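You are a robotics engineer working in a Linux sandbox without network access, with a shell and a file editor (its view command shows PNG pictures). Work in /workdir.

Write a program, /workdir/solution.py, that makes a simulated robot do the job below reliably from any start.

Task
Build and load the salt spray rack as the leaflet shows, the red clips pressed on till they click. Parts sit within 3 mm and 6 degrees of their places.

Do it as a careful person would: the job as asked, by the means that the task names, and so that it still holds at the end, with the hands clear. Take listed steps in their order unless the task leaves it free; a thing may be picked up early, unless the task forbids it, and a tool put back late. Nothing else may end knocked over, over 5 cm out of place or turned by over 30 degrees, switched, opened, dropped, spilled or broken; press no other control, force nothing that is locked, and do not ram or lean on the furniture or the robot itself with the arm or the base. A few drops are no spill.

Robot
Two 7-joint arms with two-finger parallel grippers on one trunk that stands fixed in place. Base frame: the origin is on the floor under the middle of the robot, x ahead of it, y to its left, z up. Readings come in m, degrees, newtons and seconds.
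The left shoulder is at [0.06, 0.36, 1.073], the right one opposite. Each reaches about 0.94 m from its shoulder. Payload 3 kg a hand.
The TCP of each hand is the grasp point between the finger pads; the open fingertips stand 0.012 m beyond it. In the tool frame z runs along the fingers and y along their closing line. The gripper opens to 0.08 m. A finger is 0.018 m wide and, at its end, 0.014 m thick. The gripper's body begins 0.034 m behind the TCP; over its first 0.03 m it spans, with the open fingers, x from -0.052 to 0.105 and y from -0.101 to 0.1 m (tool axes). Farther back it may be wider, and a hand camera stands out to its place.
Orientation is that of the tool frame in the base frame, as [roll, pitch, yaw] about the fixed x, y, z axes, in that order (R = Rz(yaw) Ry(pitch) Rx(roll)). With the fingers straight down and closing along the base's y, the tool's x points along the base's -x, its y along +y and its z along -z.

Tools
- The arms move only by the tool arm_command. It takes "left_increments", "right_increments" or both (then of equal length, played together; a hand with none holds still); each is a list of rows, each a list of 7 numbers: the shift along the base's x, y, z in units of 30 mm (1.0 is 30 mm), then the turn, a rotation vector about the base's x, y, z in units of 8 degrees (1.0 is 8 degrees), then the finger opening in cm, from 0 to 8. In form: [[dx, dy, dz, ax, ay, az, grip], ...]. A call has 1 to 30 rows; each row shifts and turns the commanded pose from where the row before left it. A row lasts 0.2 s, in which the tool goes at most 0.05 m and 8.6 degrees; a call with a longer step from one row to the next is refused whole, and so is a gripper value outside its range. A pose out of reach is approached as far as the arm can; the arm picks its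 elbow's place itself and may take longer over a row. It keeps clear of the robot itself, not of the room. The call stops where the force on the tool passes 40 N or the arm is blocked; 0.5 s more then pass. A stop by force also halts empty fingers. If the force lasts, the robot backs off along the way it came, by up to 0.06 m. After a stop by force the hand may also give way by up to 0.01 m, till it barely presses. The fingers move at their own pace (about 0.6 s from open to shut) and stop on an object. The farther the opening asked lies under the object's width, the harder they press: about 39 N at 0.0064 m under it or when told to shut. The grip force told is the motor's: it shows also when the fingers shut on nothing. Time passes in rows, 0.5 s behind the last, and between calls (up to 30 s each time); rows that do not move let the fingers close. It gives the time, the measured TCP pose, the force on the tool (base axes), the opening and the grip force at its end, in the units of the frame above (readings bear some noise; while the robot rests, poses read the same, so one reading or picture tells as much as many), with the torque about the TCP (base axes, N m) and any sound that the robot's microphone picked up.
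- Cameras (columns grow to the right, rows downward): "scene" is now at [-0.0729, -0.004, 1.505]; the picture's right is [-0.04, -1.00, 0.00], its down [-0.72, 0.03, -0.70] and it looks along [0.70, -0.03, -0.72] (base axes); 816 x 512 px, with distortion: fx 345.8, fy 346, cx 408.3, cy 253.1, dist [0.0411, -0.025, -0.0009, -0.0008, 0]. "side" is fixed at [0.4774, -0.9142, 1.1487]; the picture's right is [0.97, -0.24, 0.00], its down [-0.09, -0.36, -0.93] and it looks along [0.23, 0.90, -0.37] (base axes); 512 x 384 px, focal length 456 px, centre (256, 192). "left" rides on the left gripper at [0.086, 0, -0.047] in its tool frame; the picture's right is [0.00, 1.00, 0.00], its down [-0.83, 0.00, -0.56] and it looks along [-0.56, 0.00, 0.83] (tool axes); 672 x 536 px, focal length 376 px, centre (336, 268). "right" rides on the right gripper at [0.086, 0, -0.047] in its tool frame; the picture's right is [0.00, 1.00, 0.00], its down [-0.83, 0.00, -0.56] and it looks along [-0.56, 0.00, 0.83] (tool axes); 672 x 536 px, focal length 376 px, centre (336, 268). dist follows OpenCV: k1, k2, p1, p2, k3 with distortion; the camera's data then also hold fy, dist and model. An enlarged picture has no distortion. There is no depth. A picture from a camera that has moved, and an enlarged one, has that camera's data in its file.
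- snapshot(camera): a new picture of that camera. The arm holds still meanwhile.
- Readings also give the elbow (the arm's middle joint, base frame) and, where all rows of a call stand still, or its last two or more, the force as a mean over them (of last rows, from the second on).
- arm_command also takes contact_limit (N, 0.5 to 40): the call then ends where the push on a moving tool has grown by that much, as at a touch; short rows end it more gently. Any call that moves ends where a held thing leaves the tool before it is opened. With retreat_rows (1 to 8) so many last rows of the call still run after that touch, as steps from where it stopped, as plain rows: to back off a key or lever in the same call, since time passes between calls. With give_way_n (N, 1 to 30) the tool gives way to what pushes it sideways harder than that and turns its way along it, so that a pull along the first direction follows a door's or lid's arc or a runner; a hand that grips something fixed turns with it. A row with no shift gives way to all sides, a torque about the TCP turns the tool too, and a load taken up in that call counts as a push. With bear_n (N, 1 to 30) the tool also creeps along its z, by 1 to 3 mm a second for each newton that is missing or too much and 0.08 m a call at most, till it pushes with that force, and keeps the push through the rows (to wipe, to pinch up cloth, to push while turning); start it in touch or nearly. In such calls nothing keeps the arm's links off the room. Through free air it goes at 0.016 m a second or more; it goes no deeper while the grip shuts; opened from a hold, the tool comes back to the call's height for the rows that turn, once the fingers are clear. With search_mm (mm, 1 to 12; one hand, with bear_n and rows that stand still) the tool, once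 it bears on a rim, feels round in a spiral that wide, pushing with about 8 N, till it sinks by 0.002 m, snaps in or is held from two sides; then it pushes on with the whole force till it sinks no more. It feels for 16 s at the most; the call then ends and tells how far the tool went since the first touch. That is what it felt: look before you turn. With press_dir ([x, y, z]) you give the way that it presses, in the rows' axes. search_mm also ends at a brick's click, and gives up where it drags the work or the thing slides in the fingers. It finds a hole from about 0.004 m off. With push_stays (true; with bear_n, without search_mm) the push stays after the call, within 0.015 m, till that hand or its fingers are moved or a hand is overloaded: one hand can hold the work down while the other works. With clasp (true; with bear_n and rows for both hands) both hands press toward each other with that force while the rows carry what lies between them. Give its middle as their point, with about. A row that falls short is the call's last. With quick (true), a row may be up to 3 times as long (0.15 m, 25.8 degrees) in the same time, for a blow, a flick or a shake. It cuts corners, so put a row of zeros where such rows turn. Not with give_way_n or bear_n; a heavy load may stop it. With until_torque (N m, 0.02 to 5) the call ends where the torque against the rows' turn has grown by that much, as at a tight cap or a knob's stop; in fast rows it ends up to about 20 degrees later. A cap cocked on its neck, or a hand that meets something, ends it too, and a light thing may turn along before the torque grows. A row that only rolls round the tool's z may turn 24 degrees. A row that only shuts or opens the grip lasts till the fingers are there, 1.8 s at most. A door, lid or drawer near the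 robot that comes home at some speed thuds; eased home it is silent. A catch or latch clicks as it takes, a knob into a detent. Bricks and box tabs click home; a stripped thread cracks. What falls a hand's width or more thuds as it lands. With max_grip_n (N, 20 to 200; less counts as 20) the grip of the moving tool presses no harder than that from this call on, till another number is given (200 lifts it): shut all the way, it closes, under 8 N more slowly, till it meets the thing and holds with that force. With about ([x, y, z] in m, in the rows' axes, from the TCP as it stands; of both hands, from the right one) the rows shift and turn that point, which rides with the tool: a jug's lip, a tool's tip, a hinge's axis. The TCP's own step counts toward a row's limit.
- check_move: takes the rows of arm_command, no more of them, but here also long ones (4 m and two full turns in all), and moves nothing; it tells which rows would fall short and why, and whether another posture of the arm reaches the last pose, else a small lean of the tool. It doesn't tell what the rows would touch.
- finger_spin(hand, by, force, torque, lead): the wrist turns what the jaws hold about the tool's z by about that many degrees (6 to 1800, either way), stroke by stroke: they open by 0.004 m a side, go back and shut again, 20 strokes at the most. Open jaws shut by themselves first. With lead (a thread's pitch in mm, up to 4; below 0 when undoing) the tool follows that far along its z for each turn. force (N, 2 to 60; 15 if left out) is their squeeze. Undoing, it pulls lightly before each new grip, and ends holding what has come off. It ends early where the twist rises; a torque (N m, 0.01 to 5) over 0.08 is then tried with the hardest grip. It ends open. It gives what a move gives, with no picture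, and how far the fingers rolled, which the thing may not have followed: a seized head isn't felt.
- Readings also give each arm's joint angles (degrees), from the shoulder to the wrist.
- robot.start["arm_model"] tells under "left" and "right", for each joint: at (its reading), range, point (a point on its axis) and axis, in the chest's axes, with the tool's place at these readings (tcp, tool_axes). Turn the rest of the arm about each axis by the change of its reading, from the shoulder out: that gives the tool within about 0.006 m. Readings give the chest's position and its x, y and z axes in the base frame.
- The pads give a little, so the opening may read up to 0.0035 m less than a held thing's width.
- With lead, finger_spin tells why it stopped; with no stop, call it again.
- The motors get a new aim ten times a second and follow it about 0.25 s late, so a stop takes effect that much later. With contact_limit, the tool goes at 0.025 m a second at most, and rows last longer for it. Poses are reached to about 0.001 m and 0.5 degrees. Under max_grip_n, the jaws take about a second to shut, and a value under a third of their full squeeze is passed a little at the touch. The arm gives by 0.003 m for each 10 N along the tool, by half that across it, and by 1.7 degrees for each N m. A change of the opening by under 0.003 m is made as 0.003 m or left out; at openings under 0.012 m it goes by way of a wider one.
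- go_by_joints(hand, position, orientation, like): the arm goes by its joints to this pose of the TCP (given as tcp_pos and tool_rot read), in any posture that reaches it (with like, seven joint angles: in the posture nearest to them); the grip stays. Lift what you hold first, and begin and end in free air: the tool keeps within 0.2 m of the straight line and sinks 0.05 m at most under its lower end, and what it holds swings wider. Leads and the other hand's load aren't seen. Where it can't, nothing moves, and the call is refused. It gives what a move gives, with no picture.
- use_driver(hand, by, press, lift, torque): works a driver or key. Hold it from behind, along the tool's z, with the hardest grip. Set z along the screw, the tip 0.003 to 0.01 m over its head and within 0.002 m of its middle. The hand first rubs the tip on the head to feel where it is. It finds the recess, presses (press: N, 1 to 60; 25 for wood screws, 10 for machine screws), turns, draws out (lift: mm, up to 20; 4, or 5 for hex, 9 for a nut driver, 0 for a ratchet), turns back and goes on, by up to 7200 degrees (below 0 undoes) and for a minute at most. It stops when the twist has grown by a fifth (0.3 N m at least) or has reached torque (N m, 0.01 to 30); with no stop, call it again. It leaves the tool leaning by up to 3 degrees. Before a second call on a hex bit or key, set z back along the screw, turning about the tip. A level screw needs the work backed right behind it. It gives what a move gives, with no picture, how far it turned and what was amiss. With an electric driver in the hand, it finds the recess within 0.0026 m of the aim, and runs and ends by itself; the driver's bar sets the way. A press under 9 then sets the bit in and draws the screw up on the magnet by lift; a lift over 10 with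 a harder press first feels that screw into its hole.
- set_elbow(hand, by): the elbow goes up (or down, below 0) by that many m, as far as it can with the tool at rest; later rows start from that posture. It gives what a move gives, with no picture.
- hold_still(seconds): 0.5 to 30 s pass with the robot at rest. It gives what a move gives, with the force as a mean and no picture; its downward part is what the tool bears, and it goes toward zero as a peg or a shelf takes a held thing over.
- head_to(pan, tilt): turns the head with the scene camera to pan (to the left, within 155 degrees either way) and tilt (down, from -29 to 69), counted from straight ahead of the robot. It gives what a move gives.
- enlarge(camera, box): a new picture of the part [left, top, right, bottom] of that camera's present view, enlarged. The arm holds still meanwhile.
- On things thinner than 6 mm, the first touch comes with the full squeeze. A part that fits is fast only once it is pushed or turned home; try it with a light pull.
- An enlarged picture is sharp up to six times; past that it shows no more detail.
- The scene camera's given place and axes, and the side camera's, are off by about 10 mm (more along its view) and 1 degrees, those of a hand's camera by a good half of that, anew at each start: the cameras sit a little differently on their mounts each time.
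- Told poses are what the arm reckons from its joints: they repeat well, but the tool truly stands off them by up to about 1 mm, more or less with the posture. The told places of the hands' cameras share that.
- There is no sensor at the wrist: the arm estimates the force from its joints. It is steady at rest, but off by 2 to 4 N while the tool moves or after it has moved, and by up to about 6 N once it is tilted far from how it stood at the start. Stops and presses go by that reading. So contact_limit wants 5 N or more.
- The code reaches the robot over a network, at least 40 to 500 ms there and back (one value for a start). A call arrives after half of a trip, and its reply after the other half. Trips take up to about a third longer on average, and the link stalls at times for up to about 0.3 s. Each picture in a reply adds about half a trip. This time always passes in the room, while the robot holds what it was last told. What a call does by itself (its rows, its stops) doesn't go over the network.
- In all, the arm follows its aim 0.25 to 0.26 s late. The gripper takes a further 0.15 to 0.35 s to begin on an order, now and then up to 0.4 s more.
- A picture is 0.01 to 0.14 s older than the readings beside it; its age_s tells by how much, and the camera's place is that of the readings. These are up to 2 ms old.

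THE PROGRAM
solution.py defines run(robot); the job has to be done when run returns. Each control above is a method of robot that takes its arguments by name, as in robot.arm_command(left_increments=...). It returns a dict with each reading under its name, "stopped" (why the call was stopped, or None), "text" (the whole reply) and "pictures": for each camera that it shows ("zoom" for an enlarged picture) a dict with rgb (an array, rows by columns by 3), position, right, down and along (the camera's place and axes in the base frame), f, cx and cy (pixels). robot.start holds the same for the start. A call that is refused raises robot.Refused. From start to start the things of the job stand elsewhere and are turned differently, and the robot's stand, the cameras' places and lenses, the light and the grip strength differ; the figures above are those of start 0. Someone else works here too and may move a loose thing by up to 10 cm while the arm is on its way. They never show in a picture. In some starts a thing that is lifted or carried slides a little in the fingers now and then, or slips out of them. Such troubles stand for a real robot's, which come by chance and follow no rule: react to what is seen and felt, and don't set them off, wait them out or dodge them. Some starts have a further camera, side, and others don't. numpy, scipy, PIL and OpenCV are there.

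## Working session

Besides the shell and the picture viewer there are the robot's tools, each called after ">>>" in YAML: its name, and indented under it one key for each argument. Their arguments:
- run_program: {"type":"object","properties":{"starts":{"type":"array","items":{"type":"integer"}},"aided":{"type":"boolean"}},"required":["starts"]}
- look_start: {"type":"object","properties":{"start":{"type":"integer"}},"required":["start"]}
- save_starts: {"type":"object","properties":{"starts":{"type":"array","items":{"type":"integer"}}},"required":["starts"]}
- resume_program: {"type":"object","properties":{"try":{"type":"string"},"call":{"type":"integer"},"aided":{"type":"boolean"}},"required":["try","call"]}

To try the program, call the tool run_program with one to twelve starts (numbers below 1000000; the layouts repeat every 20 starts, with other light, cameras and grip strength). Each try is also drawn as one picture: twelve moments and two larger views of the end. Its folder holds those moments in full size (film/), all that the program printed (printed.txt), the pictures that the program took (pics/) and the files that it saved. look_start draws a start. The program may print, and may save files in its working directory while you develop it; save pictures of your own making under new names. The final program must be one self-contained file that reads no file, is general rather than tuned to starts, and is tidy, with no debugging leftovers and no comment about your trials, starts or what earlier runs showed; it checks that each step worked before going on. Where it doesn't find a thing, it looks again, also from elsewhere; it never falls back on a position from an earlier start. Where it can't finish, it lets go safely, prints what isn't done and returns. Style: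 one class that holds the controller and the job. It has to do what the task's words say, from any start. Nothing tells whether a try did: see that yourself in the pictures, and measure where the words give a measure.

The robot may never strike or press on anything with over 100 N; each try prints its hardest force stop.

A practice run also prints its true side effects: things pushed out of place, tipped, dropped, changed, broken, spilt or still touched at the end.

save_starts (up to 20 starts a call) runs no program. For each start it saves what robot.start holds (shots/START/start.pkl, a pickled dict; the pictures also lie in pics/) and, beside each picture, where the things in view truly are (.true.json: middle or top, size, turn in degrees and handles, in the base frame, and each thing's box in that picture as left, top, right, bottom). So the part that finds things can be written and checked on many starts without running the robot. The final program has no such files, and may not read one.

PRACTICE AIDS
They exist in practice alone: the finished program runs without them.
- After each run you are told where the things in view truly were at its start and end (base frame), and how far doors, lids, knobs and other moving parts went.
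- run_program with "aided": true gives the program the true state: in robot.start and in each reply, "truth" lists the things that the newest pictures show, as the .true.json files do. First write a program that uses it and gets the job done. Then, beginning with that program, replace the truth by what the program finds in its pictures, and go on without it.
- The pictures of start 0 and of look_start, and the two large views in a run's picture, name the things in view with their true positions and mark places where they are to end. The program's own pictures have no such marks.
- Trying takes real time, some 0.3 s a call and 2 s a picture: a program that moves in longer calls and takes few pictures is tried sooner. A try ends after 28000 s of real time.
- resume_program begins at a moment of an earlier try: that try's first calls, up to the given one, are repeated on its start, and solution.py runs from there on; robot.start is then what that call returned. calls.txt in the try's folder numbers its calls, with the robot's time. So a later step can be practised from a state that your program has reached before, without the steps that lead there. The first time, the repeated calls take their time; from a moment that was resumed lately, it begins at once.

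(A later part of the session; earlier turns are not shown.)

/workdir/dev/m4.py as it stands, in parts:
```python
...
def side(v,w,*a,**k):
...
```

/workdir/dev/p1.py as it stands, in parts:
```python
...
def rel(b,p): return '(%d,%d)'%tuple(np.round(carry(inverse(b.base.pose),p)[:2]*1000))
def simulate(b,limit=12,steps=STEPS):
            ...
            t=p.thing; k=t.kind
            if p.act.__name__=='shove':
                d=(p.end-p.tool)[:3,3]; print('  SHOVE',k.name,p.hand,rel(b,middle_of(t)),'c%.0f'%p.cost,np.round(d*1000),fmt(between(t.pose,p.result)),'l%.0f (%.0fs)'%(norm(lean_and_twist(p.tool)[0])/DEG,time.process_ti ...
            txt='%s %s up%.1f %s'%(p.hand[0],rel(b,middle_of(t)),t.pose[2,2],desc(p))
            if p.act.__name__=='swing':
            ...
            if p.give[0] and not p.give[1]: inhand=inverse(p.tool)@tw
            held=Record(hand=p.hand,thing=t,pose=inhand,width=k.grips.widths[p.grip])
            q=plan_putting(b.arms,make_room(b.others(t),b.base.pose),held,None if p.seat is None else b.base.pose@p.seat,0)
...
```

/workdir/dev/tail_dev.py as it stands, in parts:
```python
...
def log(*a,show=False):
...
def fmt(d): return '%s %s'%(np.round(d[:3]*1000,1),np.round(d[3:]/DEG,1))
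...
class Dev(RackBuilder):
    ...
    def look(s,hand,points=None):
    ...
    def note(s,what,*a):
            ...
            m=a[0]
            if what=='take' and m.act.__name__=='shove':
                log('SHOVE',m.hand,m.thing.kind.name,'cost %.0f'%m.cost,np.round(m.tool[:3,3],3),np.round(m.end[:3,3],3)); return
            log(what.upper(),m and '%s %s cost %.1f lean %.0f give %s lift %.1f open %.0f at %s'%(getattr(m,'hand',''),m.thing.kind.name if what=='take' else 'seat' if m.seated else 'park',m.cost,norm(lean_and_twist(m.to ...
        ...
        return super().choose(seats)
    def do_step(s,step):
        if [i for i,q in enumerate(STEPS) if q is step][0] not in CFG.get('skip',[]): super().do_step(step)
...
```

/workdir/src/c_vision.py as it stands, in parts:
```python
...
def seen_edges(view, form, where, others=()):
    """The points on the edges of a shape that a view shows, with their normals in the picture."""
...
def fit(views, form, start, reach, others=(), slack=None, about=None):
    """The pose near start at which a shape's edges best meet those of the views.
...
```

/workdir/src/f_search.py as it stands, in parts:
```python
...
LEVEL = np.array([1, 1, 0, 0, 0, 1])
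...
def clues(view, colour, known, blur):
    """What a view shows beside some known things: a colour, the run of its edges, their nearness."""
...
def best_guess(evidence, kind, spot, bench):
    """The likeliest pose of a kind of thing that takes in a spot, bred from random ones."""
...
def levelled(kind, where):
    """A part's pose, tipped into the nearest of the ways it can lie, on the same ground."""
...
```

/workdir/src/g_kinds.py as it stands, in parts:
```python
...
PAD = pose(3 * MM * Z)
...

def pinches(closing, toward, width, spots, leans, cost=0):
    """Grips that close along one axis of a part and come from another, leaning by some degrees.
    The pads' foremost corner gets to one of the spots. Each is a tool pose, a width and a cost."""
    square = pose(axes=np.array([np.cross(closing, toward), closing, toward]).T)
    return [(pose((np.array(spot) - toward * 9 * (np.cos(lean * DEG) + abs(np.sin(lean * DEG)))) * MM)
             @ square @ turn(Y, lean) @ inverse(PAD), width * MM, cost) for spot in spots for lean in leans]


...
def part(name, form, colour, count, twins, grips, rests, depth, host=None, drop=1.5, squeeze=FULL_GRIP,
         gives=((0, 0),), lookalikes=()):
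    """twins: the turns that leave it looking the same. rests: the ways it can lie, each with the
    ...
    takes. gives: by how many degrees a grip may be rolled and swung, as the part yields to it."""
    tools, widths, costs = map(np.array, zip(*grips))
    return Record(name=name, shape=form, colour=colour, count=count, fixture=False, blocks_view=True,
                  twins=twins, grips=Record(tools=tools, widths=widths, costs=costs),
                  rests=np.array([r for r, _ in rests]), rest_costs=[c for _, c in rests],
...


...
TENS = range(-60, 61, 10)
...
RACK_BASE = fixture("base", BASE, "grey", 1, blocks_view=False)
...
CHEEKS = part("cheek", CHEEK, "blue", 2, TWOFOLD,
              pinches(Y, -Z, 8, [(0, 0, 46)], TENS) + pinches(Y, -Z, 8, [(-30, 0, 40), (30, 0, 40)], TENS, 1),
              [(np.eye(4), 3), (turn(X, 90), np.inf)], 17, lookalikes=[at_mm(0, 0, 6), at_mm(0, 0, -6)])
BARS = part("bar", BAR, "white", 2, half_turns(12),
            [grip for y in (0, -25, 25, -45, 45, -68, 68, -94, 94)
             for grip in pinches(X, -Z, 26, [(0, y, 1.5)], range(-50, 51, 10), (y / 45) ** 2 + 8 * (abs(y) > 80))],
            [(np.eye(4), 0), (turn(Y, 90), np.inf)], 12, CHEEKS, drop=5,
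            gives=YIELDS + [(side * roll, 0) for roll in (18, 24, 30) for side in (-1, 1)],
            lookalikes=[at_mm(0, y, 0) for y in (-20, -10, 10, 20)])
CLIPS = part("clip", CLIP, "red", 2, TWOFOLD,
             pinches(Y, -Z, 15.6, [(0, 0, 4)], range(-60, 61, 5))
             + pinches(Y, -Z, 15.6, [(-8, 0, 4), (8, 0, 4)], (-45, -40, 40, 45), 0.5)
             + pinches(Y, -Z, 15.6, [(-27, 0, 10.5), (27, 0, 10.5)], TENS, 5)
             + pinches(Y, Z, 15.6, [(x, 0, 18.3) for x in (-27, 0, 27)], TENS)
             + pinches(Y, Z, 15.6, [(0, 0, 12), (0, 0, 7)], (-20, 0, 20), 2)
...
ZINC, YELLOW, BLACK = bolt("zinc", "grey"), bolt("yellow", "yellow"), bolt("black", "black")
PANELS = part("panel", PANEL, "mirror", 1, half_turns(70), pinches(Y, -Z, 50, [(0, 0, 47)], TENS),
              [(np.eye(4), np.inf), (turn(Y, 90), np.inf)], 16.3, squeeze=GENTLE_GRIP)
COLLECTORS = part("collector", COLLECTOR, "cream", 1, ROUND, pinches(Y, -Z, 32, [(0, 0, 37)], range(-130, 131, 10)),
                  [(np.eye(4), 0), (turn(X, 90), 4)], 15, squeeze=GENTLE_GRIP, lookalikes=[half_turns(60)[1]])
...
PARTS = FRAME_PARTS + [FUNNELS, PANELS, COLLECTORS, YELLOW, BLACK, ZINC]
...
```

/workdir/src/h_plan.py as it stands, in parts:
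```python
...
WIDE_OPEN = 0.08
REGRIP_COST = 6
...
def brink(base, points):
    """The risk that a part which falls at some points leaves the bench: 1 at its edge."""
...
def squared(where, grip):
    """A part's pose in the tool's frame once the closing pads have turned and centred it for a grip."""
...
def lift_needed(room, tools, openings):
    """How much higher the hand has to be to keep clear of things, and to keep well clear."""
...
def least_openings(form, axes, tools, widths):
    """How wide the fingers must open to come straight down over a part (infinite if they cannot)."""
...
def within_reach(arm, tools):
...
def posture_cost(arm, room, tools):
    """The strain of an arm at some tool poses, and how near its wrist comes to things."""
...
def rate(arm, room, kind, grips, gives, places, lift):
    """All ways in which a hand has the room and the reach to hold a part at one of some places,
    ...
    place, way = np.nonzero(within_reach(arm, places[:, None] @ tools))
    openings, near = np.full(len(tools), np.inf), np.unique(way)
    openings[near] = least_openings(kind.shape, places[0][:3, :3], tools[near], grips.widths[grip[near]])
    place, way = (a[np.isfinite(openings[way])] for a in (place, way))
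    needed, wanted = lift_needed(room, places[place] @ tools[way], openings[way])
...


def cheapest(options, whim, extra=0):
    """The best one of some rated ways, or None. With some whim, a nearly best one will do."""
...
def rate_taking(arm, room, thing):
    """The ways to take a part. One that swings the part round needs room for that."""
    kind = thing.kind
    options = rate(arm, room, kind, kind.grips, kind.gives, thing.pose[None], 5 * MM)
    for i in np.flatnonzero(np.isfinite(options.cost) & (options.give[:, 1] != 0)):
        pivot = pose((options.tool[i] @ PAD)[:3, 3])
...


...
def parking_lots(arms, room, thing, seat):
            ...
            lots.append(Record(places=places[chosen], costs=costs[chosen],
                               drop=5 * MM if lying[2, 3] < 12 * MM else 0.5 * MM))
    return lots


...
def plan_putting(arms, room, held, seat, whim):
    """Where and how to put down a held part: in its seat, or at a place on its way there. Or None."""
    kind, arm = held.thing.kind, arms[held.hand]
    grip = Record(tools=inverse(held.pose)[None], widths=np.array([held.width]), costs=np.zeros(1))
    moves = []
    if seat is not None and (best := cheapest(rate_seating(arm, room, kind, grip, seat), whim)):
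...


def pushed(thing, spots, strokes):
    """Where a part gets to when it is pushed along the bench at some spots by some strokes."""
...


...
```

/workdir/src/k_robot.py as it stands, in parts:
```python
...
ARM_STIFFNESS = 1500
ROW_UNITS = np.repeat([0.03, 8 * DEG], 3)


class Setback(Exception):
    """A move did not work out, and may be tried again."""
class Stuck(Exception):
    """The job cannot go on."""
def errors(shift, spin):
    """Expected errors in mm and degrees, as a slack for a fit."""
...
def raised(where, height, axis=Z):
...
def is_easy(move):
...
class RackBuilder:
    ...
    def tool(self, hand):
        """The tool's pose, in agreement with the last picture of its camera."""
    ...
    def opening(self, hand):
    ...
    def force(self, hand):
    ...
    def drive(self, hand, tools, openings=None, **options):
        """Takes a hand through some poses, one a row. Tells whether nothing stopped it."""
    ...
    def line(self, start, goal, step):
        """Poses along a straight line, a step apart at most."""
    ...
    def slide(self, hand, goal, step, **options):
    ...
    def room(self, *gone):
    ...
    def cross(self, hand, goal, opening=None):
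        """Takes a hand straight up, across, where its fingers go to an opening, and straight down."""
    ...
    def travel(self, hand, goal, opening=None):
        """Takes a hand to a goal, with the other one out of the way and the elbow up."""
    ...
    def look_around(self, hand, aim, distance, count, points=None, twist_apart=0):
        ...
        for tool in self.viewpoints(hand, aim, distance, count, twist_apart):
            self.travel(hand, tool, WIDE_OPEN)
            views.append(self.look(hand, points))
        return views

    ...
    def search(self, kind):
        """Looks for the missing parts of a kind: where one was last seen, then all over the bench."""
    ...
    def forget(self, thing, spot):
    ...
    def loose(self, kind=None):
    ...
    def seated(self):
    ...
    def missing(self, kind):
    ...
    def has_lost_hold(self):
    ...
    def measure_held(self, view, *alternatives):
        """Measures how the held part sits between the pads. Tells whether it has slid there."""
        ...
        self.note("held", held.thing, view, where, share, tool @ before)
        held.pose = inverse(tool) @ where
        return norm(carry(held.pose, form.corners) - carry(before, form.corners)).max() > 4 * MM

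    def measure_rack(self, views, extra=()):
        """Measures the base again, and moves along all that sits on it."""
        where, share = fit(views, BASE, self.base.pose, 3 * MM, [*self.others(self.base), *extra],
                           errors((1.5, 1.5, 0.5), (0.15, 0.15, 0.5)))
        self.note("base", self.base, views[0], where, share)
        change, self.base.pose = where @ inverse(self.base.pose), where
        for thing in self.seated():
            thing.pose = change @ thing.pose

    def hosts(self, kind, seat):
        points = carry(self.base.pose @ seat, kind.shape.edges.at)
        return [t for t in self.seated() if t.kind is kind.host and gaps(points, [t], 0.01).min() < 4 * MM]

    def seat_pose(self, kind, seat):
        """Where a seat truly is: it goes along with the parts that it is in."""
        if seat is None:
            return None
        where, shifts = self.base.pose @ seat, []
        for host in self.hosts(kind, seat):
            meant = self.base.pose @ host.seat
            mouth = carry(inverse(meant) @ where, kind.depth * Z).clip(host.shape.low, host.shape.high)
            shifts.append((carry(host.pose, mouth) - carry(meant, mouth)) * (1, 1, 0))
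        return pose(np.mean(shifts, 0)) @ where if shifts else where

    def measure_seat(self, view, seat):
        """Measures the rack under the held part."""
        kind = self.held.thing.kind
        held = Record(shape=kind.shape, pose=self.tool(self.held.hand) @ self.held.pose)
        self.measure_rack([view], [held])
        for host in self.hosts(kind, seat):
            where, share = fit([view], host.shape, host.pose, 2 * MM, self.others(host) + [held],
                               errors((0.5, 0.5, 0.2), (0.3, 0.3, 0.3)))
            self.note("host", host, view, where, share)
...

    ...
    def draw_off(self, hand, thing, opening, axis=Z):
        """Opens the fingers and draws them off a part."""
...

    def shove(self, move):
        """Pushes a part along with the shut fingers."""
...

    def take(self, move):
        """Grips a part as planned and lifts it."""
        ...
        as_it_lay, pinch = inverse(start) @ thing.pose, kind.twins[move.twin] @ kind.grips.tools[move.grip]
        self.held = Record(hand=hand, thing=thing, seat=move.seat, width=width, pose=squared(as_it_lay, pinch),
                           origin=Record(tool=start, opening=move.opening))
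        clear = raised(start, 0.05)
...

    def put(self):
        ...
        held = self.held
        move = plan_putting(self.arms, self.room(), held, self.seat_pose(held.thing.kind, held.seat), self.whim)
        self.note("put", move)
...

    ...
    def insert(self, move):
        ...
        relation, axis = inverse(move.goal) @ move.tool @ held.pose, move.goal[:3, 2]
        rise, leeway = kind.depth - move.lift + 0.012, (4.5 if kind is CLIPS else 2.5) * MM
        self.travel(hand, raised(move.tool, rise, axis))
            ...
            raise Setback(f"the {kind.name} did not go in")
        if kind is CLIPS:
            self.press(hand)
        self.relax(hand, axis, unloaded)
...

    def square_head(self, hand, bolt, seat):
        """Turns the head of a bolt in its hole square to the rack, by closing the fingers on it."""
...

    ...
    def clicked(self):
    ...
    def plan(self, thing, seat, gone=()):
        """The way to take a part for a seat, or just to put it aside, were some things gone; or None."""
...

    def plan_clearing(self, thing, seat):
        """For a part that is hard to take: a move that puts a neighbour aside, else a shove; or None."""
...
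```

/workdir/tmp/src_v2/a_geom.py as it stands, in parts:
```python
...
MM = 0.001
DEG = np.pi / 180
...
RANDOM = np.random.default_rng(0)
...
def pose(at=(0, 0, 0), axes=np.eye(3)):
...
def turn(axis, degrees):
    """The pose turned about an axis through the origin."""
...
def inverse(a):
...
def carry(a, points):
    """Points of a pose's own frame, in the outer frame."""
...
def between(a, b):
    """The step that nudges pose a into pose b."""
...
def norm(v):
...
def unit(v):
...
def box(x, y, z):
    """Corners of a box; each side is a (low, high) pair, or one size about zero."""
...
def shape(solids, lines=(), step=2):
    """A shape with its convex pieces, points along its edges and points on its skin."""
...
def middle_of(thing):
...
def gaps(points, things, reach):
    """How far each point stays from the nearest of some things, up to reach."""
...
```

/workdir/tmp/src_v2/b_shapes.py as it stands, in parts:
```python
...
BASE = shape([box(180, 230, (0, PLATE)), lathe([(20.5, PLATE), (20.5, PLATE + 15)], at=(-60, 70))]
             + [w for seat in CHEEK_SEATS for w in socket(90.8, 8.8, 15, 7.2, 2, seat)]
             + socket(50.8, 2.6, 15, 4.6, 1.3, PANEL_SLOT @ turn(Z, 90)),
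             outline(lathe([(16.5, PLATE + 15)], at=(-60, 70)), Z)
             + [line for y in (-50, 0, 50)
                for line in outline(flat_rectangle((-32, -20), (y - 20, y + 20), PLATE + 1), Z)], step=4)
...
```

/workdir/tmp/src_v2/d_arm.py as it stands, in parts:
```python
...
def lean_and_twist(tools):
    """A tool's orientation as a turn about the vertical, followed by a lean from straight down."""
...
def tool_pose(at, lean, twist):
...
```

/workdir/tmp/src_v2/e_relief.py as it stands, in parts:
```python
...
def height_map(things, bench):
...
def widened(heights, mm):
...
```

View /workdir/tmp/a.png

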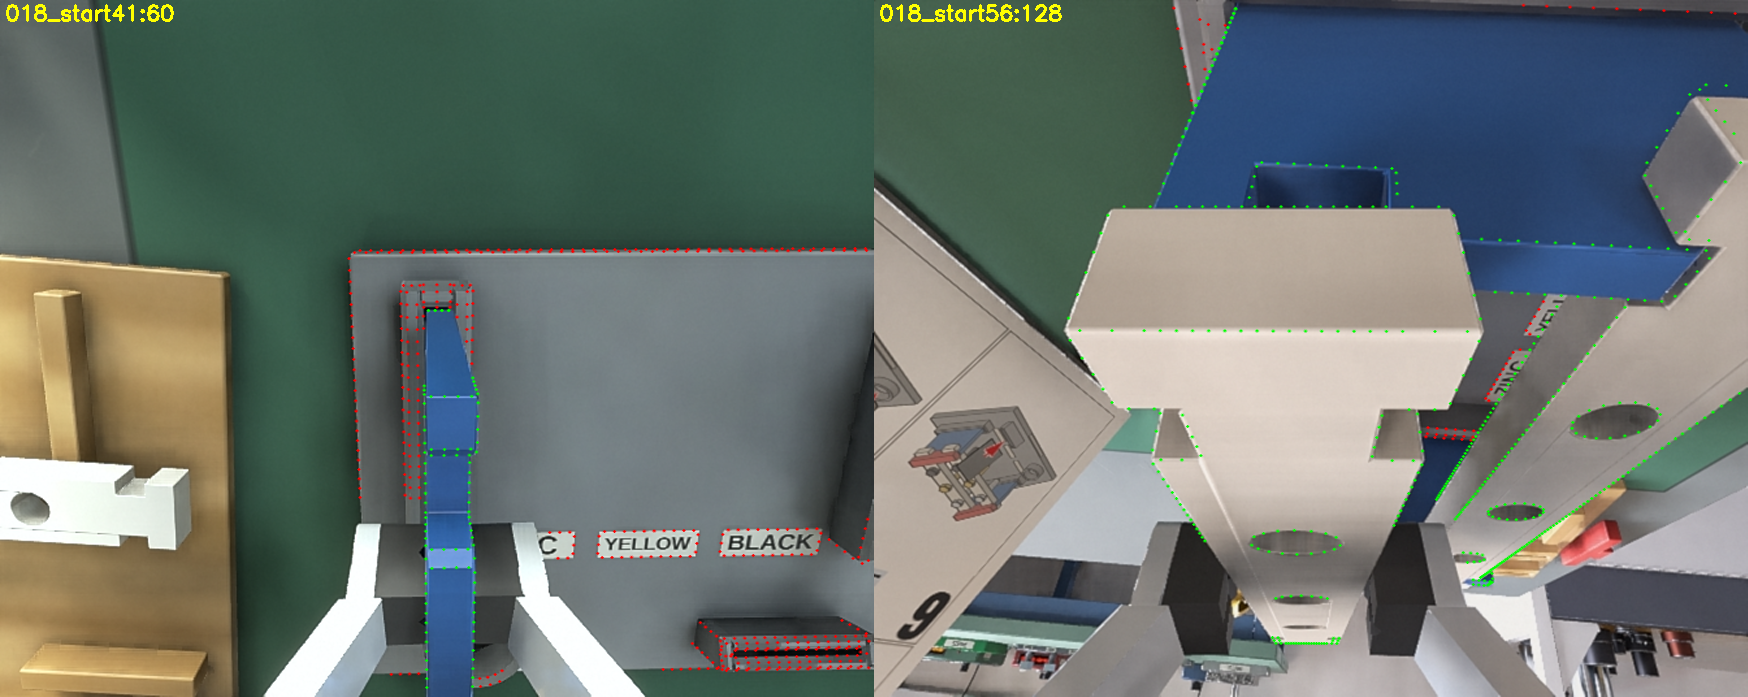

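```bash
cd /workdir && python - <<'E'
p='src/h_plan.py'; s=open(p).read()
a=s.index('def pushed(')
s=s[:a]+'''def dragged(thing, spots, strokes):
    """The poses that a part goes through when some spots of it are drawn along by some strokes."""
    middle = middle_of(thing)
    spread = (norm((carry(thing.pose, thing.shape.skin) - middle)[:, :2]) ** 2).mean()
    step, moves = strokes / 6, [pose(np.broadcast_to(middle, spots.shape))]
    for _ in range(6):
        lever = (moves[-1][:, :3, :3] @ ((spots - middle) * (1, 1, 0))[..., None])[..., 0]
        spin = np.cross(lever, step) / (spread + norm(lever) ** 2)[:, None]
        moves.append(pose(moves[-1][:, :3, 3] + step - np.cross(spin, lever), (turn(Z, spin[:, 2] / DEG) @ moves[-1])[:, :3, :3]))
    return np.array(moves) @ pose(-middle) @ thing.pose


def rate_dragging(arm, room, thing):
    """Random strokes of the shut fingers, pressed on top of a part."""
    count, skin, own = 8000, carry(thing.pose, thing.shape.skin), height_map([thing], 0)
    tops = skin[(skin[:, 2] > ground(own, skin) - MM) & (skin[:, 2] < 3 * MM - ground(widened(-own, 3), skin))]
    if not len(tops):
        return Record(cost=np.zeros(0))
    spots = tops[RANDOM.integers(len(tops), size=count)]
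    heading, lean = turn(Z, RANDOM.uniform(0, 360, (2, count)))[..., :3, 0]
    tools = tool_pose(np.zeros(3), lean * RANDOM.uniform(0, 55 * DEG, (count, 1)), RANDOM.uniform(-np.pi, np.pi, count))
    tips = carry(tools, box(18, 29, (12, 12)) * MM)
    tools[:, :3, 3] = spots - tips[np.arange(count), tips[..., 2].argmin(1)]
    strokes = heading * RANDOM.uniform(0.02, 0.13, (count, 1))
    paths = pose(np.linspace(0, strokes, 7)) @ tools
    good = np.flatnonzero(within_reach(arm, paths).all(0))[:3000]
    good = good[headroom(own, carry(tools[good], np.r_[finger_points(0), PALM_POINTS])) > -1.5 * MM]
    for tools in paths:
        good = good[lift_needed(room, tools[good], 0)[0] <= 0]
    if not len(good):
        return Record(cost=np.zeros(0))
    poses = dragged(thing, spots[good], strokes[good])
    swept = carry(poses, thing.shape.skin[:100])
    jams = (ground(room.bare, swept) > swept[..., 2] + 2 * MM).mean(-1).max(0)
    nearest = norm((swept[-1] - arm.points[0])[..., :2]).min(-1)
    cost = 150 * jams + 12 * brink(room.base, swept[-1]).max(-1) + 30 * norm(strokes[good]) \\
        + 100 * np.maximum(0, nearest - 0.75) + sum(posture_cost(arm, room, paths[i, good]) for i in (0, -1)) / 3
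    return Record(cost=cost, tool=paths[0, good], stroke=strokes[good], result=poses[-1])


def come_to_rest(room, thing, move):
    """The part as it will lie after a drag, which tips it over if it stands on a narrow side."""
    skin, where = carry(thing.pose, thing.shape.skin), move.result
    headings = turn(Z, np.arange(0, 360, 2))[:, :3, 0]
    widths = np.ptp(skin @ headings.T, axis=0) + (headings @ unit(move.stroke) < 0.8)
    if np.ptp(skin[:, 2]) > 1.5 * widths.min():
        middle = middle_of(thing)
        where = pose(middle + move.stroke) @ turn(np.cross(Z, headings[widths.argmin()]), 90) @ pose(-middle) @ thing.pose
    where = levelled(thing.kind, where)
    where[2, 3] -= headroom(room.bare, carry(where, thing.shape.edges.at)).clip(0)
    return Record(kind=thing.kind, shape=thing.shape, pose=where)


def taking_cost(arms, room, thing):
    return min(rate_taking(arm, room, thing).cost.min(initial=70) for arm in arms.values())


def plan_dragging(arms, room, thing):
    """A stroke that drags or tips a part to where it is easier to take, or None."""
    moves = []
    for hand, arm in arms.items():
        options = rate_dragging(arm, room, thing)
        for _ in range(40):
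            if best := cheapest(options, 4):
                moves.append(Record(hand=hand, thing=thing, **vars(best)))
                unlike = norm(carry(options.result, thing.shape.corners) - carry(best.result, thing.shape.corners)).max(-1)
                options.cost[unlike < 0.02] = np.inf
    for move in moves:
        move.cost += taking_cost(arms, room, come_to_rest(room, thing, move))
    return min(moves, key=lambda m: m.cost, default=None)
'''
s=s.replace('''    openings, near = np.full(len(tools), np.inf), np.unique(way)
    openings[near] = least_openings(kind.shape, places[0][:3, :3], tools[near], grips.widths[grip[near]])
''','''    openings = grips.openings[grip]
    unset = np.unique(way[np.isinf(openings[way])])
    openings[unset] = least_openings(kind.shape, places[0][:3, :3], tools[unset], grips.widths[grip[unset]])
''')
s=s.replace('''    kind = thing.kind
    options = rate(arm, room, kind, kind.grips, kind.gives, thing.pose[None], 5 * MM)
''','''    kind, height = thing.kind, np.ptp(carry(thing.pose, thing.shape.corners)[:, 2])
    options = rate(arm, room, kind, kind.grips, kind.gives, thing.pose[None], min(5 * MM, 0.7 * MM + 0.35 * height))
''')
s=s.replace('''    grip = Record(tools=inverse(held.pose)[None], widths=np.array([held.width]), costs=np.zeros(1))
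''','''    grip = Record(tools=inverse(held.pose)[None], widths=kind.grips.widths[[held.grip]],
                  openings=kind.grips.openings[[held.grip]], costs=np.zeros(1))
''')
s=s.replace("drop=5 * MM if lying[2, 3] < 12 * MM else 0.5 * MM","drop=5 * MM if lying[2, 3] < 12 * MM else MM")
open(p,'w').write(s)

p='src/g_kinds.py'; s=open(p).read()
s=s.replace('''def pinches(closing, toward, width, spots, leans, cost=0):
    """Grips that close along one axis of a part and come from another, leaning by some degrees.
    The pads' foremost corner gets to one of the spots. Each is a tool pose, a width and a cost."""''','''def pinches(closing, toward, width, spots, leans, cost=0, opening=np.inf):
    """Grips that close along one axis of a part and come from another, leaning by some degrees.
    The pads' foremost corner gets to one of the spots. Each is a tool pose, a width, a cost and,
    where only one will do, an opening."""''')
s=s.replace("@ inverse(PAD), width * MM, cost) for spot in spots for lean in leans]","@ inverse(PAD), width * MM, cost, opening * MM)\n            for spot in spots for lean in leans]")
s=s.replace("tools, widths, costs = map(np.array, zip(*grips))","tools, widths, costs, openings = map(np.array, zip(*grips))").replace("widths=widths, costs=costs),","widths=widths, costs=costs, openings=openings),")
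s=s.replace('''[(-30, 0, 40), (30, 0, 40)], TENS, 1),
              [(np.eye(4), 3), (turn(X, 90), np.inf)], 17,''','''[(-30, 0, 40), (30, 0, 40)], TENS, 1)
              + [grip for s in (-1, 1) for grip in
                 pinches(s * X, Y, 35, [(0, 3.3, 72)], s * np.array([-45, -30, 40, 50, 60]), 4, 38)
                 + pinches(s * X, Y, 35, [(0, 3.3, 73.6)], s * np.array([0, 30]), 4, 38)
                 + pinches(s * Z, Y, 75, [(0, 3.3, 37.5)], range(-45, 46, 15), 2, 80)],
              [(np.eye(4), 3), (turn(X, 90), 0)], 17,''')
s=s.replace('''pinches(Y, -Z, 50, [(0, 0, 47)], TENS),
              [(np.eye(4), np.inf), (turn(Y, 90), np.inf)], 16.3,''','''pinches(Y, -Z, 50, [(0, 0, 47)], TENS)
              + [grip for s in (-1, 1) for grip in pinches(s * Y, X, 50, [(0.3, 0, 45)], range(-20, 21, 5), 8)],
              [(np.eye(4), np.inf), (turn(Y, 90), 0)], 16.3,''')
open(p,'w').write(s)

p='src/k_robot.py'; s=open(p).read()
a=s.index('    def shove(self'); b=s.index('    def take(self')
s=s[:a]+'''    def drag(self, move):
        """Draws a part along with the shut fingers pressed on its top."""
        hand = move.hand
        self.travel(hand, raised(move.tool, 0.025), 0)
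        self.slide(hand, raised(move.tool, -3 * MM), 3 * MM, contact_limit=6)
        path = self.line(self.tool(hand), pose(move.stroke) @ self.tool(hand), 6 * MM)
        self.drive(hand, [self.tool(hand)] * 3 + path, bear_n=8, press_dir=[0, 0, -1])
        self.draw_off(hand, move.thing, 0)
        self.forget(move.thing, middle_of(move.thing) + move.stroke)

'''+s[b:]
s=s.replace("seat=move.seat, width=width, pose=squared(as_it_lay, pinch),\n                           origin=Record(tool=start, opening=move.opening))","seat=move.seat, grip=move.grip, width=width,\n                           pose=squared(as_it_lay, pinch), origin=Record(tool=start, opening=move.opening))")
a=s.index('        rise, leeway = kind.depth'); b=s.index('        if kind is CLIPS:\n            self.press')
s=s[:a]+'''        depth = kind.depth - move.lift
        self.travel(hand, raised(move.tool, depth + 0.012, axis))
        view = self.look(hand)
        if self.measure_held(view):
            raise Setback(f"the {kind.name} slid in the fingers")
        self.measure_seat(view, held.seat)
        goal = self.seat_pose(kind, held.seat) @ relation @ inverse(held.pose)
        self.slide(hand, raised(goal, depth + 4 * MM, axis), 2 * MM)
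        self.sounds, unloaded = "", self.force(hand)
        if self.work_in(goal, axis, depth) > 4.5 * MM and not self.clicked() or self.has_lost_hold():
            self.slide(hand, raised(self.tool(hand), depth + 0.01, axis), 5 * MM)
            raise Setback(f"the {kind.name} did not go in")
'''+s[b:]
s=s.replace('''    def square_head(self''','''    def sink(self, goal, axis):
        """Lowers the held part along an axis to a goal's level, going along with what guides it
        aside. Returns by how much it stays short."""
        hand, before = self.held.hand, np.inf
        for _ in range(5):
            arrived = self.slide(hand, goal, 2.5 * MM, contact_limit=10)
            short = between(goal, self.tool(hand))[:3] @ axis
            self.note("inserted", short, between(self.tool(hand), goal))
            if arrived or not 1.5 * MM < short < before - 0.7 * MM or self.has_lost_hold():
                break
            goal, before = pose(self.tool(hand)[:3, 3] - short * axis, goal[:3, :3]), short
        return short

    def work_in(self, goal, axis, depth):
        """Gets the held part down into its seat, feeling for the mouth if it lands on the rim.
        Returns by how much it stays short."""
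        hand, short = self.held.hand, self.sink(goal, axis)
        if self.held.thing.kind is BARS:
            for shift in BAR_SHIFTS @ self.base.pose[:3, :3].T:
                if short > 2 * MM and not self.has_lost_hold():
                    above = raised(goal, short + 3 * MM)
                    self.drive(hand, [raised(self.tool(hand), 3 * MM)] * 2 + [pose(shift) @ above] * 3)
                    short = self.sink(pose(shift) @ goal, axis)
        elif short > max(depth - 3 * MM, 4.5 * MM) and not self.has_lost_hold():
            self.drive(hand, [self.tool(hand)] * 2, bear_n=9, search_mm=4, press_dir=(-axis).tolist())
            short = between(goal, self.tool(hand))[:3] @ axis
            self.note("inserted", short, between(self.tool(hand), goal))
        return short

    def square_head(self''')
s=s.replace("ROW_UNITS = np.repeat([0.03, 8 * DEG], 3)\n","ROW_UNITS = np.repeat([0.03, 8 * DEG], 3)\nBAR_SHIFTS = np.array([1.2 * Y, -1.2 * Y, 2.4 * Y, -2.4 * Y, 1.5 * X, -1.5 * X]) * MM\n")

a=s.index('    def measure_rack('); b=s.index('    def hosts(')
s=s[:a]+'''    def measure_rack(self, views, extra=()):
        """Measures the base again. Tells whether it is still there, as far as the views show."""
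        others = [*self.others(self.base), *extra]
        where, share = fit(views, BASE, self.base.pose, 3 * MM, others, errors((1, 1, 0.4), (0.1, 0.1, 0.1)))
        in_sight = sum(len(seen_edges(view, BASE, where, others).at) for view in views) > 120
        if in_sight and share < 0.6:
            where, share = max((where, share + 0.1), fit(views, BASE, where, 9 * MM, others, errors((5, 5, 0.4), (0.1, 0.1, 2))),
                               key=lambda f: f[1])
        self.note("base", self.base, views[0], where, share)
        self.move_rack(where)
        return share > 0.5 or not in_sight

    def move_rack(self, where):
        change, self.base.pose = where @ inverse(self.base.pose), where
        for thing in self.seated():
            thing.pose = change @ thing.pose

    def find_rack(self):
        """Looks for the base from several sides, in case it has been moved."""
        aim = self.base.pose[:3, 3]
        views = self.look_around(self.working, aim, 0.32, 3)
        others = self.others(self.base) + self.held_things()
        guess = best_guess([clues(v, "grey", [], 4) for v in views], RACK_BASE, aim, self.bench)
        fits = [fit(views, BASE, start, 8 * MM, others, LEVEL * 0.02 + 1e-4) for start in (self.base.pose, guess)]
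        self.move_rack(max(fits, key=lambda f: f[1])[0])

    def held_things(self):
        return [Record(shape=self.held.thing.shape, pose=self.tool(self.held.hand) @ self.held.pose)] if self.held else []

'''+s[b:]
s=s.replace('''        kind = self.held.thing.kind
        held = Record(shape=kind.shape, pose=self.tool(self.held.hand) @ self.held.pose)
        self.measure_rack([view], [held])
        for host in self.hosts(kind, seat):
            where, share = fit([view], host.shape, host.pose, 2 * MM, self.others(host) + [held],
''','''        if not self.measure_rack([view]):
            self.find_rack()
            raise Setback("the base is not where it was")
        for host in self.hosts(self.held.thing.kind, seat):
            where, share = fit([view], host.shape, host.pose, 2 * MM, self.others(host),
''')
s=s.replace('''    def measure_rack(self, views, extra=()):''','''    def measure_rack(self, views):''').replace("others = [*self.others(self.base), *extra]","others = self.others(self.base)")
s=s.replace("        others = self.others(self.base) + self.held_things()\n","        others = self.others(self.base)\n")
s=s.replace('''    def held_things(self):
        return [Record(shape=self.held.thing.shape, pose=self.tool(self.held.hand) @ self.held.pose)] if self.held else []

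''','')
s=s.replace('''        held.pose = inverse(tool) @ where
        return norm''','''        held.pose = inverse(tool) @ where
        view.fingers.append(Record(shape=form, pose=where))
        return norm''')
s=s.replace('''            self.travel(hand, tool, WIDE_OPEN)
            views.append(self.look(hand, points))
''','''            self.travel(hand, tool, None if self.held else WIDE_OPEN)
            views.append(self.look(hand, points))
            if self.held:
                views[-1].fingers.append(Record(shape=self.held.thing.shape, pose=self.tool(hand) @ self.held.pose))
''')
s=s.replace('''        move = plan_putting(self.arms, self.room(), held, self.seat_pose(held.thing.kind, held.seat), self.whim)''','''        move = plan_putting(self.arms, self.room(), held, self.seat_pose(held.thing.kind, held.seat), self.whim)''')

a=s.index('    def plan_clearing('); b=s.index('    def do_step(')
s=s[:a]+'''    def plan_easing(self, thing, seat):
        """For a part that is hard to take: a move that puts a neighbour aside or drags the part
        to a better place; or None."""
        points = carry(thing.pose, thing.shape.edges.at)
        apart = [(gaps(points, [t], 0.12).min(), t) for t in self.loose() if t is not thing]
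        neighbours = [t for gap, t in sorted(apart, key=lambda a: a[0]) if gap < 0.12]
        if neighbours and is_easy(self.plan(thing, seat, neighbours)):
            culprits = (t for t in neighbours if is_easy(self.plan(thing, seat, [t])))
            for neighbour in chain(culprits, neighbours[:2]):
                if is_easy(move := self.plan(neighbour, None)):
                    return move
        move = plan_dragging(self.arms, self.room(thing), thing)
        return move and Record(act=self.drag, **vars(move))

    def handiest(self, wishes):
        """The best move toward one of some wishes, each a part and its seat; or None."""
        best = None
        for thing, seat in wishes:
            if best and best.cost < 2 * REGRIP_COST and best.seat is not seat:
                break
            best = min(filter(None, (best, self.plan(thing, seat))), key=lambda move: move.cost, default=None)
        if is_easy(best):
            return best
        for thing, seat in [(best.thing, best.seat)] if best else {id(wish[0]): wish for wish in wishes[::-1]}.values():
            move = self.plan_easing(thing, seat)
            if move and (not best or move.act != self.drag
                         or move.cost < taking_cost(self.arms, self.room(thing), thing) + 4 * self.whim):
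                return move
        return best

    def is_on_base(self, thing):
        points = carry(inverse(self.base.pose) @ thing.pose, thing.shape.edges.at)
        return (np.abs(points[:, :2]) < BASE.high[:2]).all(1).any()

    def is_clear(self, kind, seat, thing):
        """Whether no loose part but one lies in or over a seat."""
        points = carry(self.base.pose @ seat, kind.shape.skin) + np.array([0, kind.depth + 0.01])[:, None, None] * Z
        return gaps(points, [t for t in self.loose() if t is not thing], 0.01).min() > 2 * MM

    def choose(self, seats):
        """Plans the next move: for a part that lies on the base, else for the handiest for some seats."""
        for kind in PARTS:
            if kind.name in self.last_seen or any(kind is k for k, _ in seats) and self.missing(kind) and not self.loose(kind):
                self.search(kind)
        wishes = [(thing, seat) for kind, seat in seats for thing in self.loose(kind) if self.is_clear(kind, seat, thing)]
        for thing in filter(self.is_on_base, self.loose()):
            own = sorted((w for w in wishes if w[0] is thing), key=lambda w: norm((self.base.pose @ w[1] - thing.pose)[:3, 3]))
            if move := self.handiest(own or [(thing, None)]):
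                return move
        if move := self.handiest(wishes):
            return move
        raise Stuck(f"no {seats[0][0].name} can be found and taken")

'''+s[b:]
open(p,'w').write(s)
p='dev/p1.py'; s=open(p).read()
a=s.index("            if p.act.__name__=='shove':"); b=s.index("            txt='%s %s up")
s=s[:a]+"""            if p.act.__name__=='drag':
                r=come_to_rest(b.room(t),t,p).pose
                print('  DRAG',k.name,p.hand,rel(b,middle_of(t)),'at',rel(b,p.tool[:3,3]),'c%.0f'%p.cost,np.round(p.stroke*1000),fmt(between(t.pose,r)),'l%.0f (%.0fs)'%(norm(lean_and_twist(p.tool)[0])/DEG,time.process_time()-t0),flush=True); t.pose=r; continue
"""+s[b:]
s=s.replace("width=k.grips.widths[p.grip])","grip=p.grip)")
open(p,'w').write(s)
p='dev/tail_dev.py'; s=open(p).read()
s=s.replace("m.act.__name__=='shove'","m.act.__name__=='drag'").replace("log('SHOVE',m.hand,m.thing.kind.name,'cost %.0f'%m.cost,np.round(m.tool[:3,3],3),np.round(m.end[:3,3],3))","log('DRAG',m.hand[0],m.thing.kind.name,'cost %.0f'%m.cost,np.round(m.tool[:3,3],3),np.round(m.stroke*1000),'l%.0f'%(norm(lean_and_twist(m.tool)[0])/DEG))")
open(p,'w').write(s)
E
cd dev; export OMP_NUM_THREADS=1 NOCLIP=1; (python p1.py 1 16 > ../tmp/p_a.txt 2>&1 &) ; python p1.py 18 14 > ../tmp/p_b.txt 2>&1; sleep 15; cat ../tmp/p_a.txt ../tmp/p_b.txt
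```

```text
start 1
  DRAG bar left (137,331) at (117,403) c14 [-79.  60.   0.] [-59.  69.] 20.0 l31 (21s)
  bar     l (78,400) up1.0 c21 l4 give[4 0] lift5 -> park(-165,-20) up1.0 c16 l4 (3s)
  funnel  r (115,-247) up0.4 c18 l19 lift4 -> park(-15,-200) up0.4 c12 l13 (5s)
start 16
  collect r (-38,-123) up0.5 c11 l24 lift2 -> park(-75,-460) up1.0 c8 l40 (4s)
  DRAG bar left (114,301) at (124,247) c21 [ -6. 100.   0.] [-12.  98.] 11.0 l44 (25s)
  bar     l (100,398) up1.0 c29 l13 give[8 0] lift3 -> park(-180,60) up1.0 c17 l13 lift1 (3s)
start 18
  yellow  r (-24,-132) up0.2 c12 l8 -> park(-75,-440) up0.1 c8 l16 (5s)
  bar     l (-3,247) up1.0 c11 l0 -> park(-135,20) up1.0 c11 l0 (7s)
  DRAG bar left (108,239) at (123,310) c27 [ -3. 123.   0.] [  6. 122.] 6.0 l29 (24s)
  bar     l (111,361) up1.0 c20 l23 give[-12   0] lift5 -> seat c2 l23 (2s)
  yellow  r (-75,-440) up0.1 c13 l46 -> seat c7 l40 lift29 (3s)
start 14
  SWING bar l (145,277) up1.0 c32 l30 give[  4 -45] lift3
  zinc bo r (25,-324) up1.0 c17 l0 -> park(-135,0) up1.0 c17 l0 (6s)
  DRAG funnel right (102,-303) at (113,-293) c10 [ -6. -35.   0.] [ -6. -34.] 1.0 l30 (4s)
  funnel  r (96,-337) up0.4 c15 l19 lift4 -> park(0,-440) up0.4 c12 l13 (6s)
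```

```bash
cd /workdir && ls && wc -l src/* && cat dev/build.py && cat dev/tail_dev* && cat tmp/cfg.json && ls runs
```

```text
dev
pics
runs
shots
solution.py
src
start0
tmp
   187 src/a_geom.py
    98 src/b_shapes.py
   183 src/c_vision.py
    64 src/d_arm.py
    64 src/e_relief.py
   145 src/f_search.py
   112 src/g_kinds.py
   283 src/h_plan.py
   824 src/k_robot.py
    10 src/z_run.py
  1970 total
import sys,glob
src=''.join(open(f).read() for f in sorted(glob.glob('/workdir/src/*.py')))
for t in sys.argv[1:]: src+='\n\n'+open(f'/workdir/dev/{t}.py').read()
open('/workdir/solution.py','w').write(src)
import pickle, time, os, json, traceback
CFG=json.load(open('/workdir/tmp/cfg.json'))
KINDS={k.name:k for k in BOARDS+CLUTTER+PARTS+[RACK_BASE]}
SEATS=[s for step in STEPS for _,s in step]
LOG=open('log.txt','w')
def log(*a,show=False):
    print(*a,file=LOG,flush=True)
    if show: print(*a)
def fmt(d): return '%s %s'%(np.round(d[:3]*1000,1),np.round(d[3:]/DEG,1))
class Wrap:
    def __init__(s,robot,n=0): s.r=robot; s.n=n; s.start=robot.start; s.Refused=robot.Refused; s.pic=None; s.truth=None
    def __getattr__(s,name):
        f=getattr(s.r,name)
        def call(**k):
            r=f(**k); s.n+=1
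            if r.get('truth'): s.truth=r['truth']
            if name=='enlarge': s.pic=r['pictures']['zoom']
            else:
                h='left' if 'left_increments' in k or k.get('hand')=='left' else 'right'
                extra=[l for l in r['text'].split('\n') if not l.startswith(('left_','right_','left ','right ','time','chest','head'))]
                log('  #%d %.0fs %s %s n=%d %s'%(s.n,r['time'],name[:5],h[0],len(k.get(h+'_increments',[])),{a:b for a,b in k.items() if 'incre' not in a} or ''),'pos',r[h+'_tcp_pos'],'F',r[h+'_wrist_force'],'op',r[h+'_opening'],'gf',r[h+'_grasp_force'],'j',np.round(r[h+'_joint angles']).astype(int).tolist(),'|',(r['stopped'] or '')[:110],r.get('heard',''),' '.join(e for e in extra if 'stop' not in e and 'heard' not in e)[:300])
            return r
        return call
class Dev(RackBuilder):
    def snap(s):
        return dict(things=[(t.kind.name,t.pose,None if t.seat is None else [i for i,q in enumerate(SEATS) if q is t.seat][0]) for t in s.things if hasattr(t,'kind')],
            lenses={h:dict(vars(l)) for h,l in s.lenses.items()},offsets=dict(s.offsets),jaws=dict(s.jaws),working=s.working,bench=s.bench,sizes=s.sizes,last_seen=dict(s.last_seen),
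            held=s.held and s.held.pose,n=s.robot.n,start0=s.start0)
    def unsnap(s,d):
        s.things=[Record(kind=KINDS[n],shape=KINDS[n].shape,pose=p,seat=None if i is None else SEATS[i]) for n,p,i in d['things']]; s.base=s.things[0]
        s.lenses={h:Record(**l) for h,l in d['lenses'].items()}
        for k in('offsets','jaws','working','bench','sizes','last_seen'): setattr(s,k,d[k])
    def checkpoint(s):
        pickle.dump(s.snap(),open('ck%d.pkl'%s.robot.n,'wb')); log('CHECKPOINT',s.robot.n)
    def look(s,hand,points=None):
        v=super().look(hand,points); v.n=s.robot.n
        d=s.snap(); d.pop('start0'); pic=dict(s.robot.pic); rgb=pic.pop('rgb')
        cv2.imwrite('v%d.png'%v.n,rgb[...,::-1])
        pickle.dump(dict(d,pic=pic,hand=hand,fingers=[f.pose for f in v.fingers],truth=s.robot.truth),open('v%d.pkl'%v.n,'wb'))
        log('  #%d look %s off %s'%(v.n,hand[0],fmt(s.offsets[hand])))
        return v
    def note(s,what,*a):
        if what in('confirm','held','base','host','sits'):
            t,v,where,share=a[:4]; ref=a[4] if len(a)>4 else t.pose; c=pose((t.shape.low+t.shape.high)/2)
            log('   %s %s share %.2f moved %s'%(what,t.kind.name,share,fmt(between(ref@c,where@c))))
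            pickle.dump((what,t.kind.name,where),open('v%d.fits'%v.n,'ab'))
        elif what in('take','put'):
            m=a[0]
            if what=='take' and m.act.__name__=='drag':
                log('DRAG',m.hand[0],m.thing.kind.name,'cost %.0f'%m.cost,np.round(m.tool[:3,3],3),np.round(m.stroke*1000),'l%.0f'%(norm(lean_and_twist(m.tool)[0])/DEG)); return
            log(what.upper(),m and '%s %s cost %.1f lean %.0f give %s lift %.1f open %.0f at %s'%(getattr(m,'hand',''),m.thing.kind.name if what=='take' else 'seat' if m.seated else 'park',m.cost,norm(lean_and_twist(m.tool)[0])/DEG,m.give,m.lift*1000,m.opening*1000,np.round(m.tool[:3,3],3)))
        elif what=='inserted': log('   inserted short %.1f miss %s'%(a[0]*1000,fmt(a[1])))
        else: log(what.upper(),'#%d'%s.robot.n,*a,show=True)
    def survey(s):
        if s.base is None:
            super().survey(); log('survey done, missing',[k.name for k in KINDS.values() if s.missing(k)],show=True)
    def choose(s,seats):
        s.checkpoint()
        if len(s.seated())>=CFG.get('stop',99): raise Stuck('stop')
        return super().choose(seats)
    def do_step(s,step):
        if [i for i,q in enumerate(STEPS) if q is step][0] not in CFG.get('skip',[]): super().do_step(step)
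    def inspect(s):
        s.checkpoint()
        return super().inspect() or bool(CFG.get('skip'))
def run(robot):
    t0=time.time()
    ck=CFG.get('resume') and 'arm_model' not in robot.start or CFG.get('force')
    if ck:
        d=pickle.load(open(CFG['resume'],'rb')); w=Wrap(robot,d['n']); w.start=d['start0']
        b=Dev(w); b.start0=d['start0']; b.unsnap(d); b.state=robot.start if 'left_tcp_pos' in robot.start else w.hold_still(seconds=0.5)
    else:
        b=Dev(Wrap(robot)); b.start0={k:v for k,v in robot.start.items() if k!='pictures'}
        b.start0['pictures']={k:dict(rgb=np.zeros(p['rgb'].shape[:2]+(0,)),f=p['f']) for k,p in robot.start['pictures'].items()}
    try: b.build()
    except Stuck as e: log('STUCK',e,show=True)
    except Exception: log(traceback.format_exc(),show=True)
    b.finish()
    if b.doubts: log(b.doubts,show=True)
    log('seated %d of 15, calls %d, sim %.0f s, real %.0f s'%(sum(t.seat is not None for t in b.things if hasattr(t,'seat')),b.robot.n,b.state['time'],time.time()-t0),show=True)
{}
002_start1
003_start1
004_start17
005_start17
006_start0
006_start1
007_start0
007_start1
008_start10
008_start2
008_start3
008_start4
008_start5
008_start6
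008_start7
008_start8
008_start9
009_start11
009_start12
009_start13
009_start14
009_start15
009_start16
009_start17
009_start18
009_start19
010_start0
011_start0
012_start0
013_start0
014_start0
015_start0
016_start24
016_start27
016_start30
016_start35
017_start20
017_start22
017_start31
017_start32
018_start41
018_start43
018_start54
018_start56
018_start58
```

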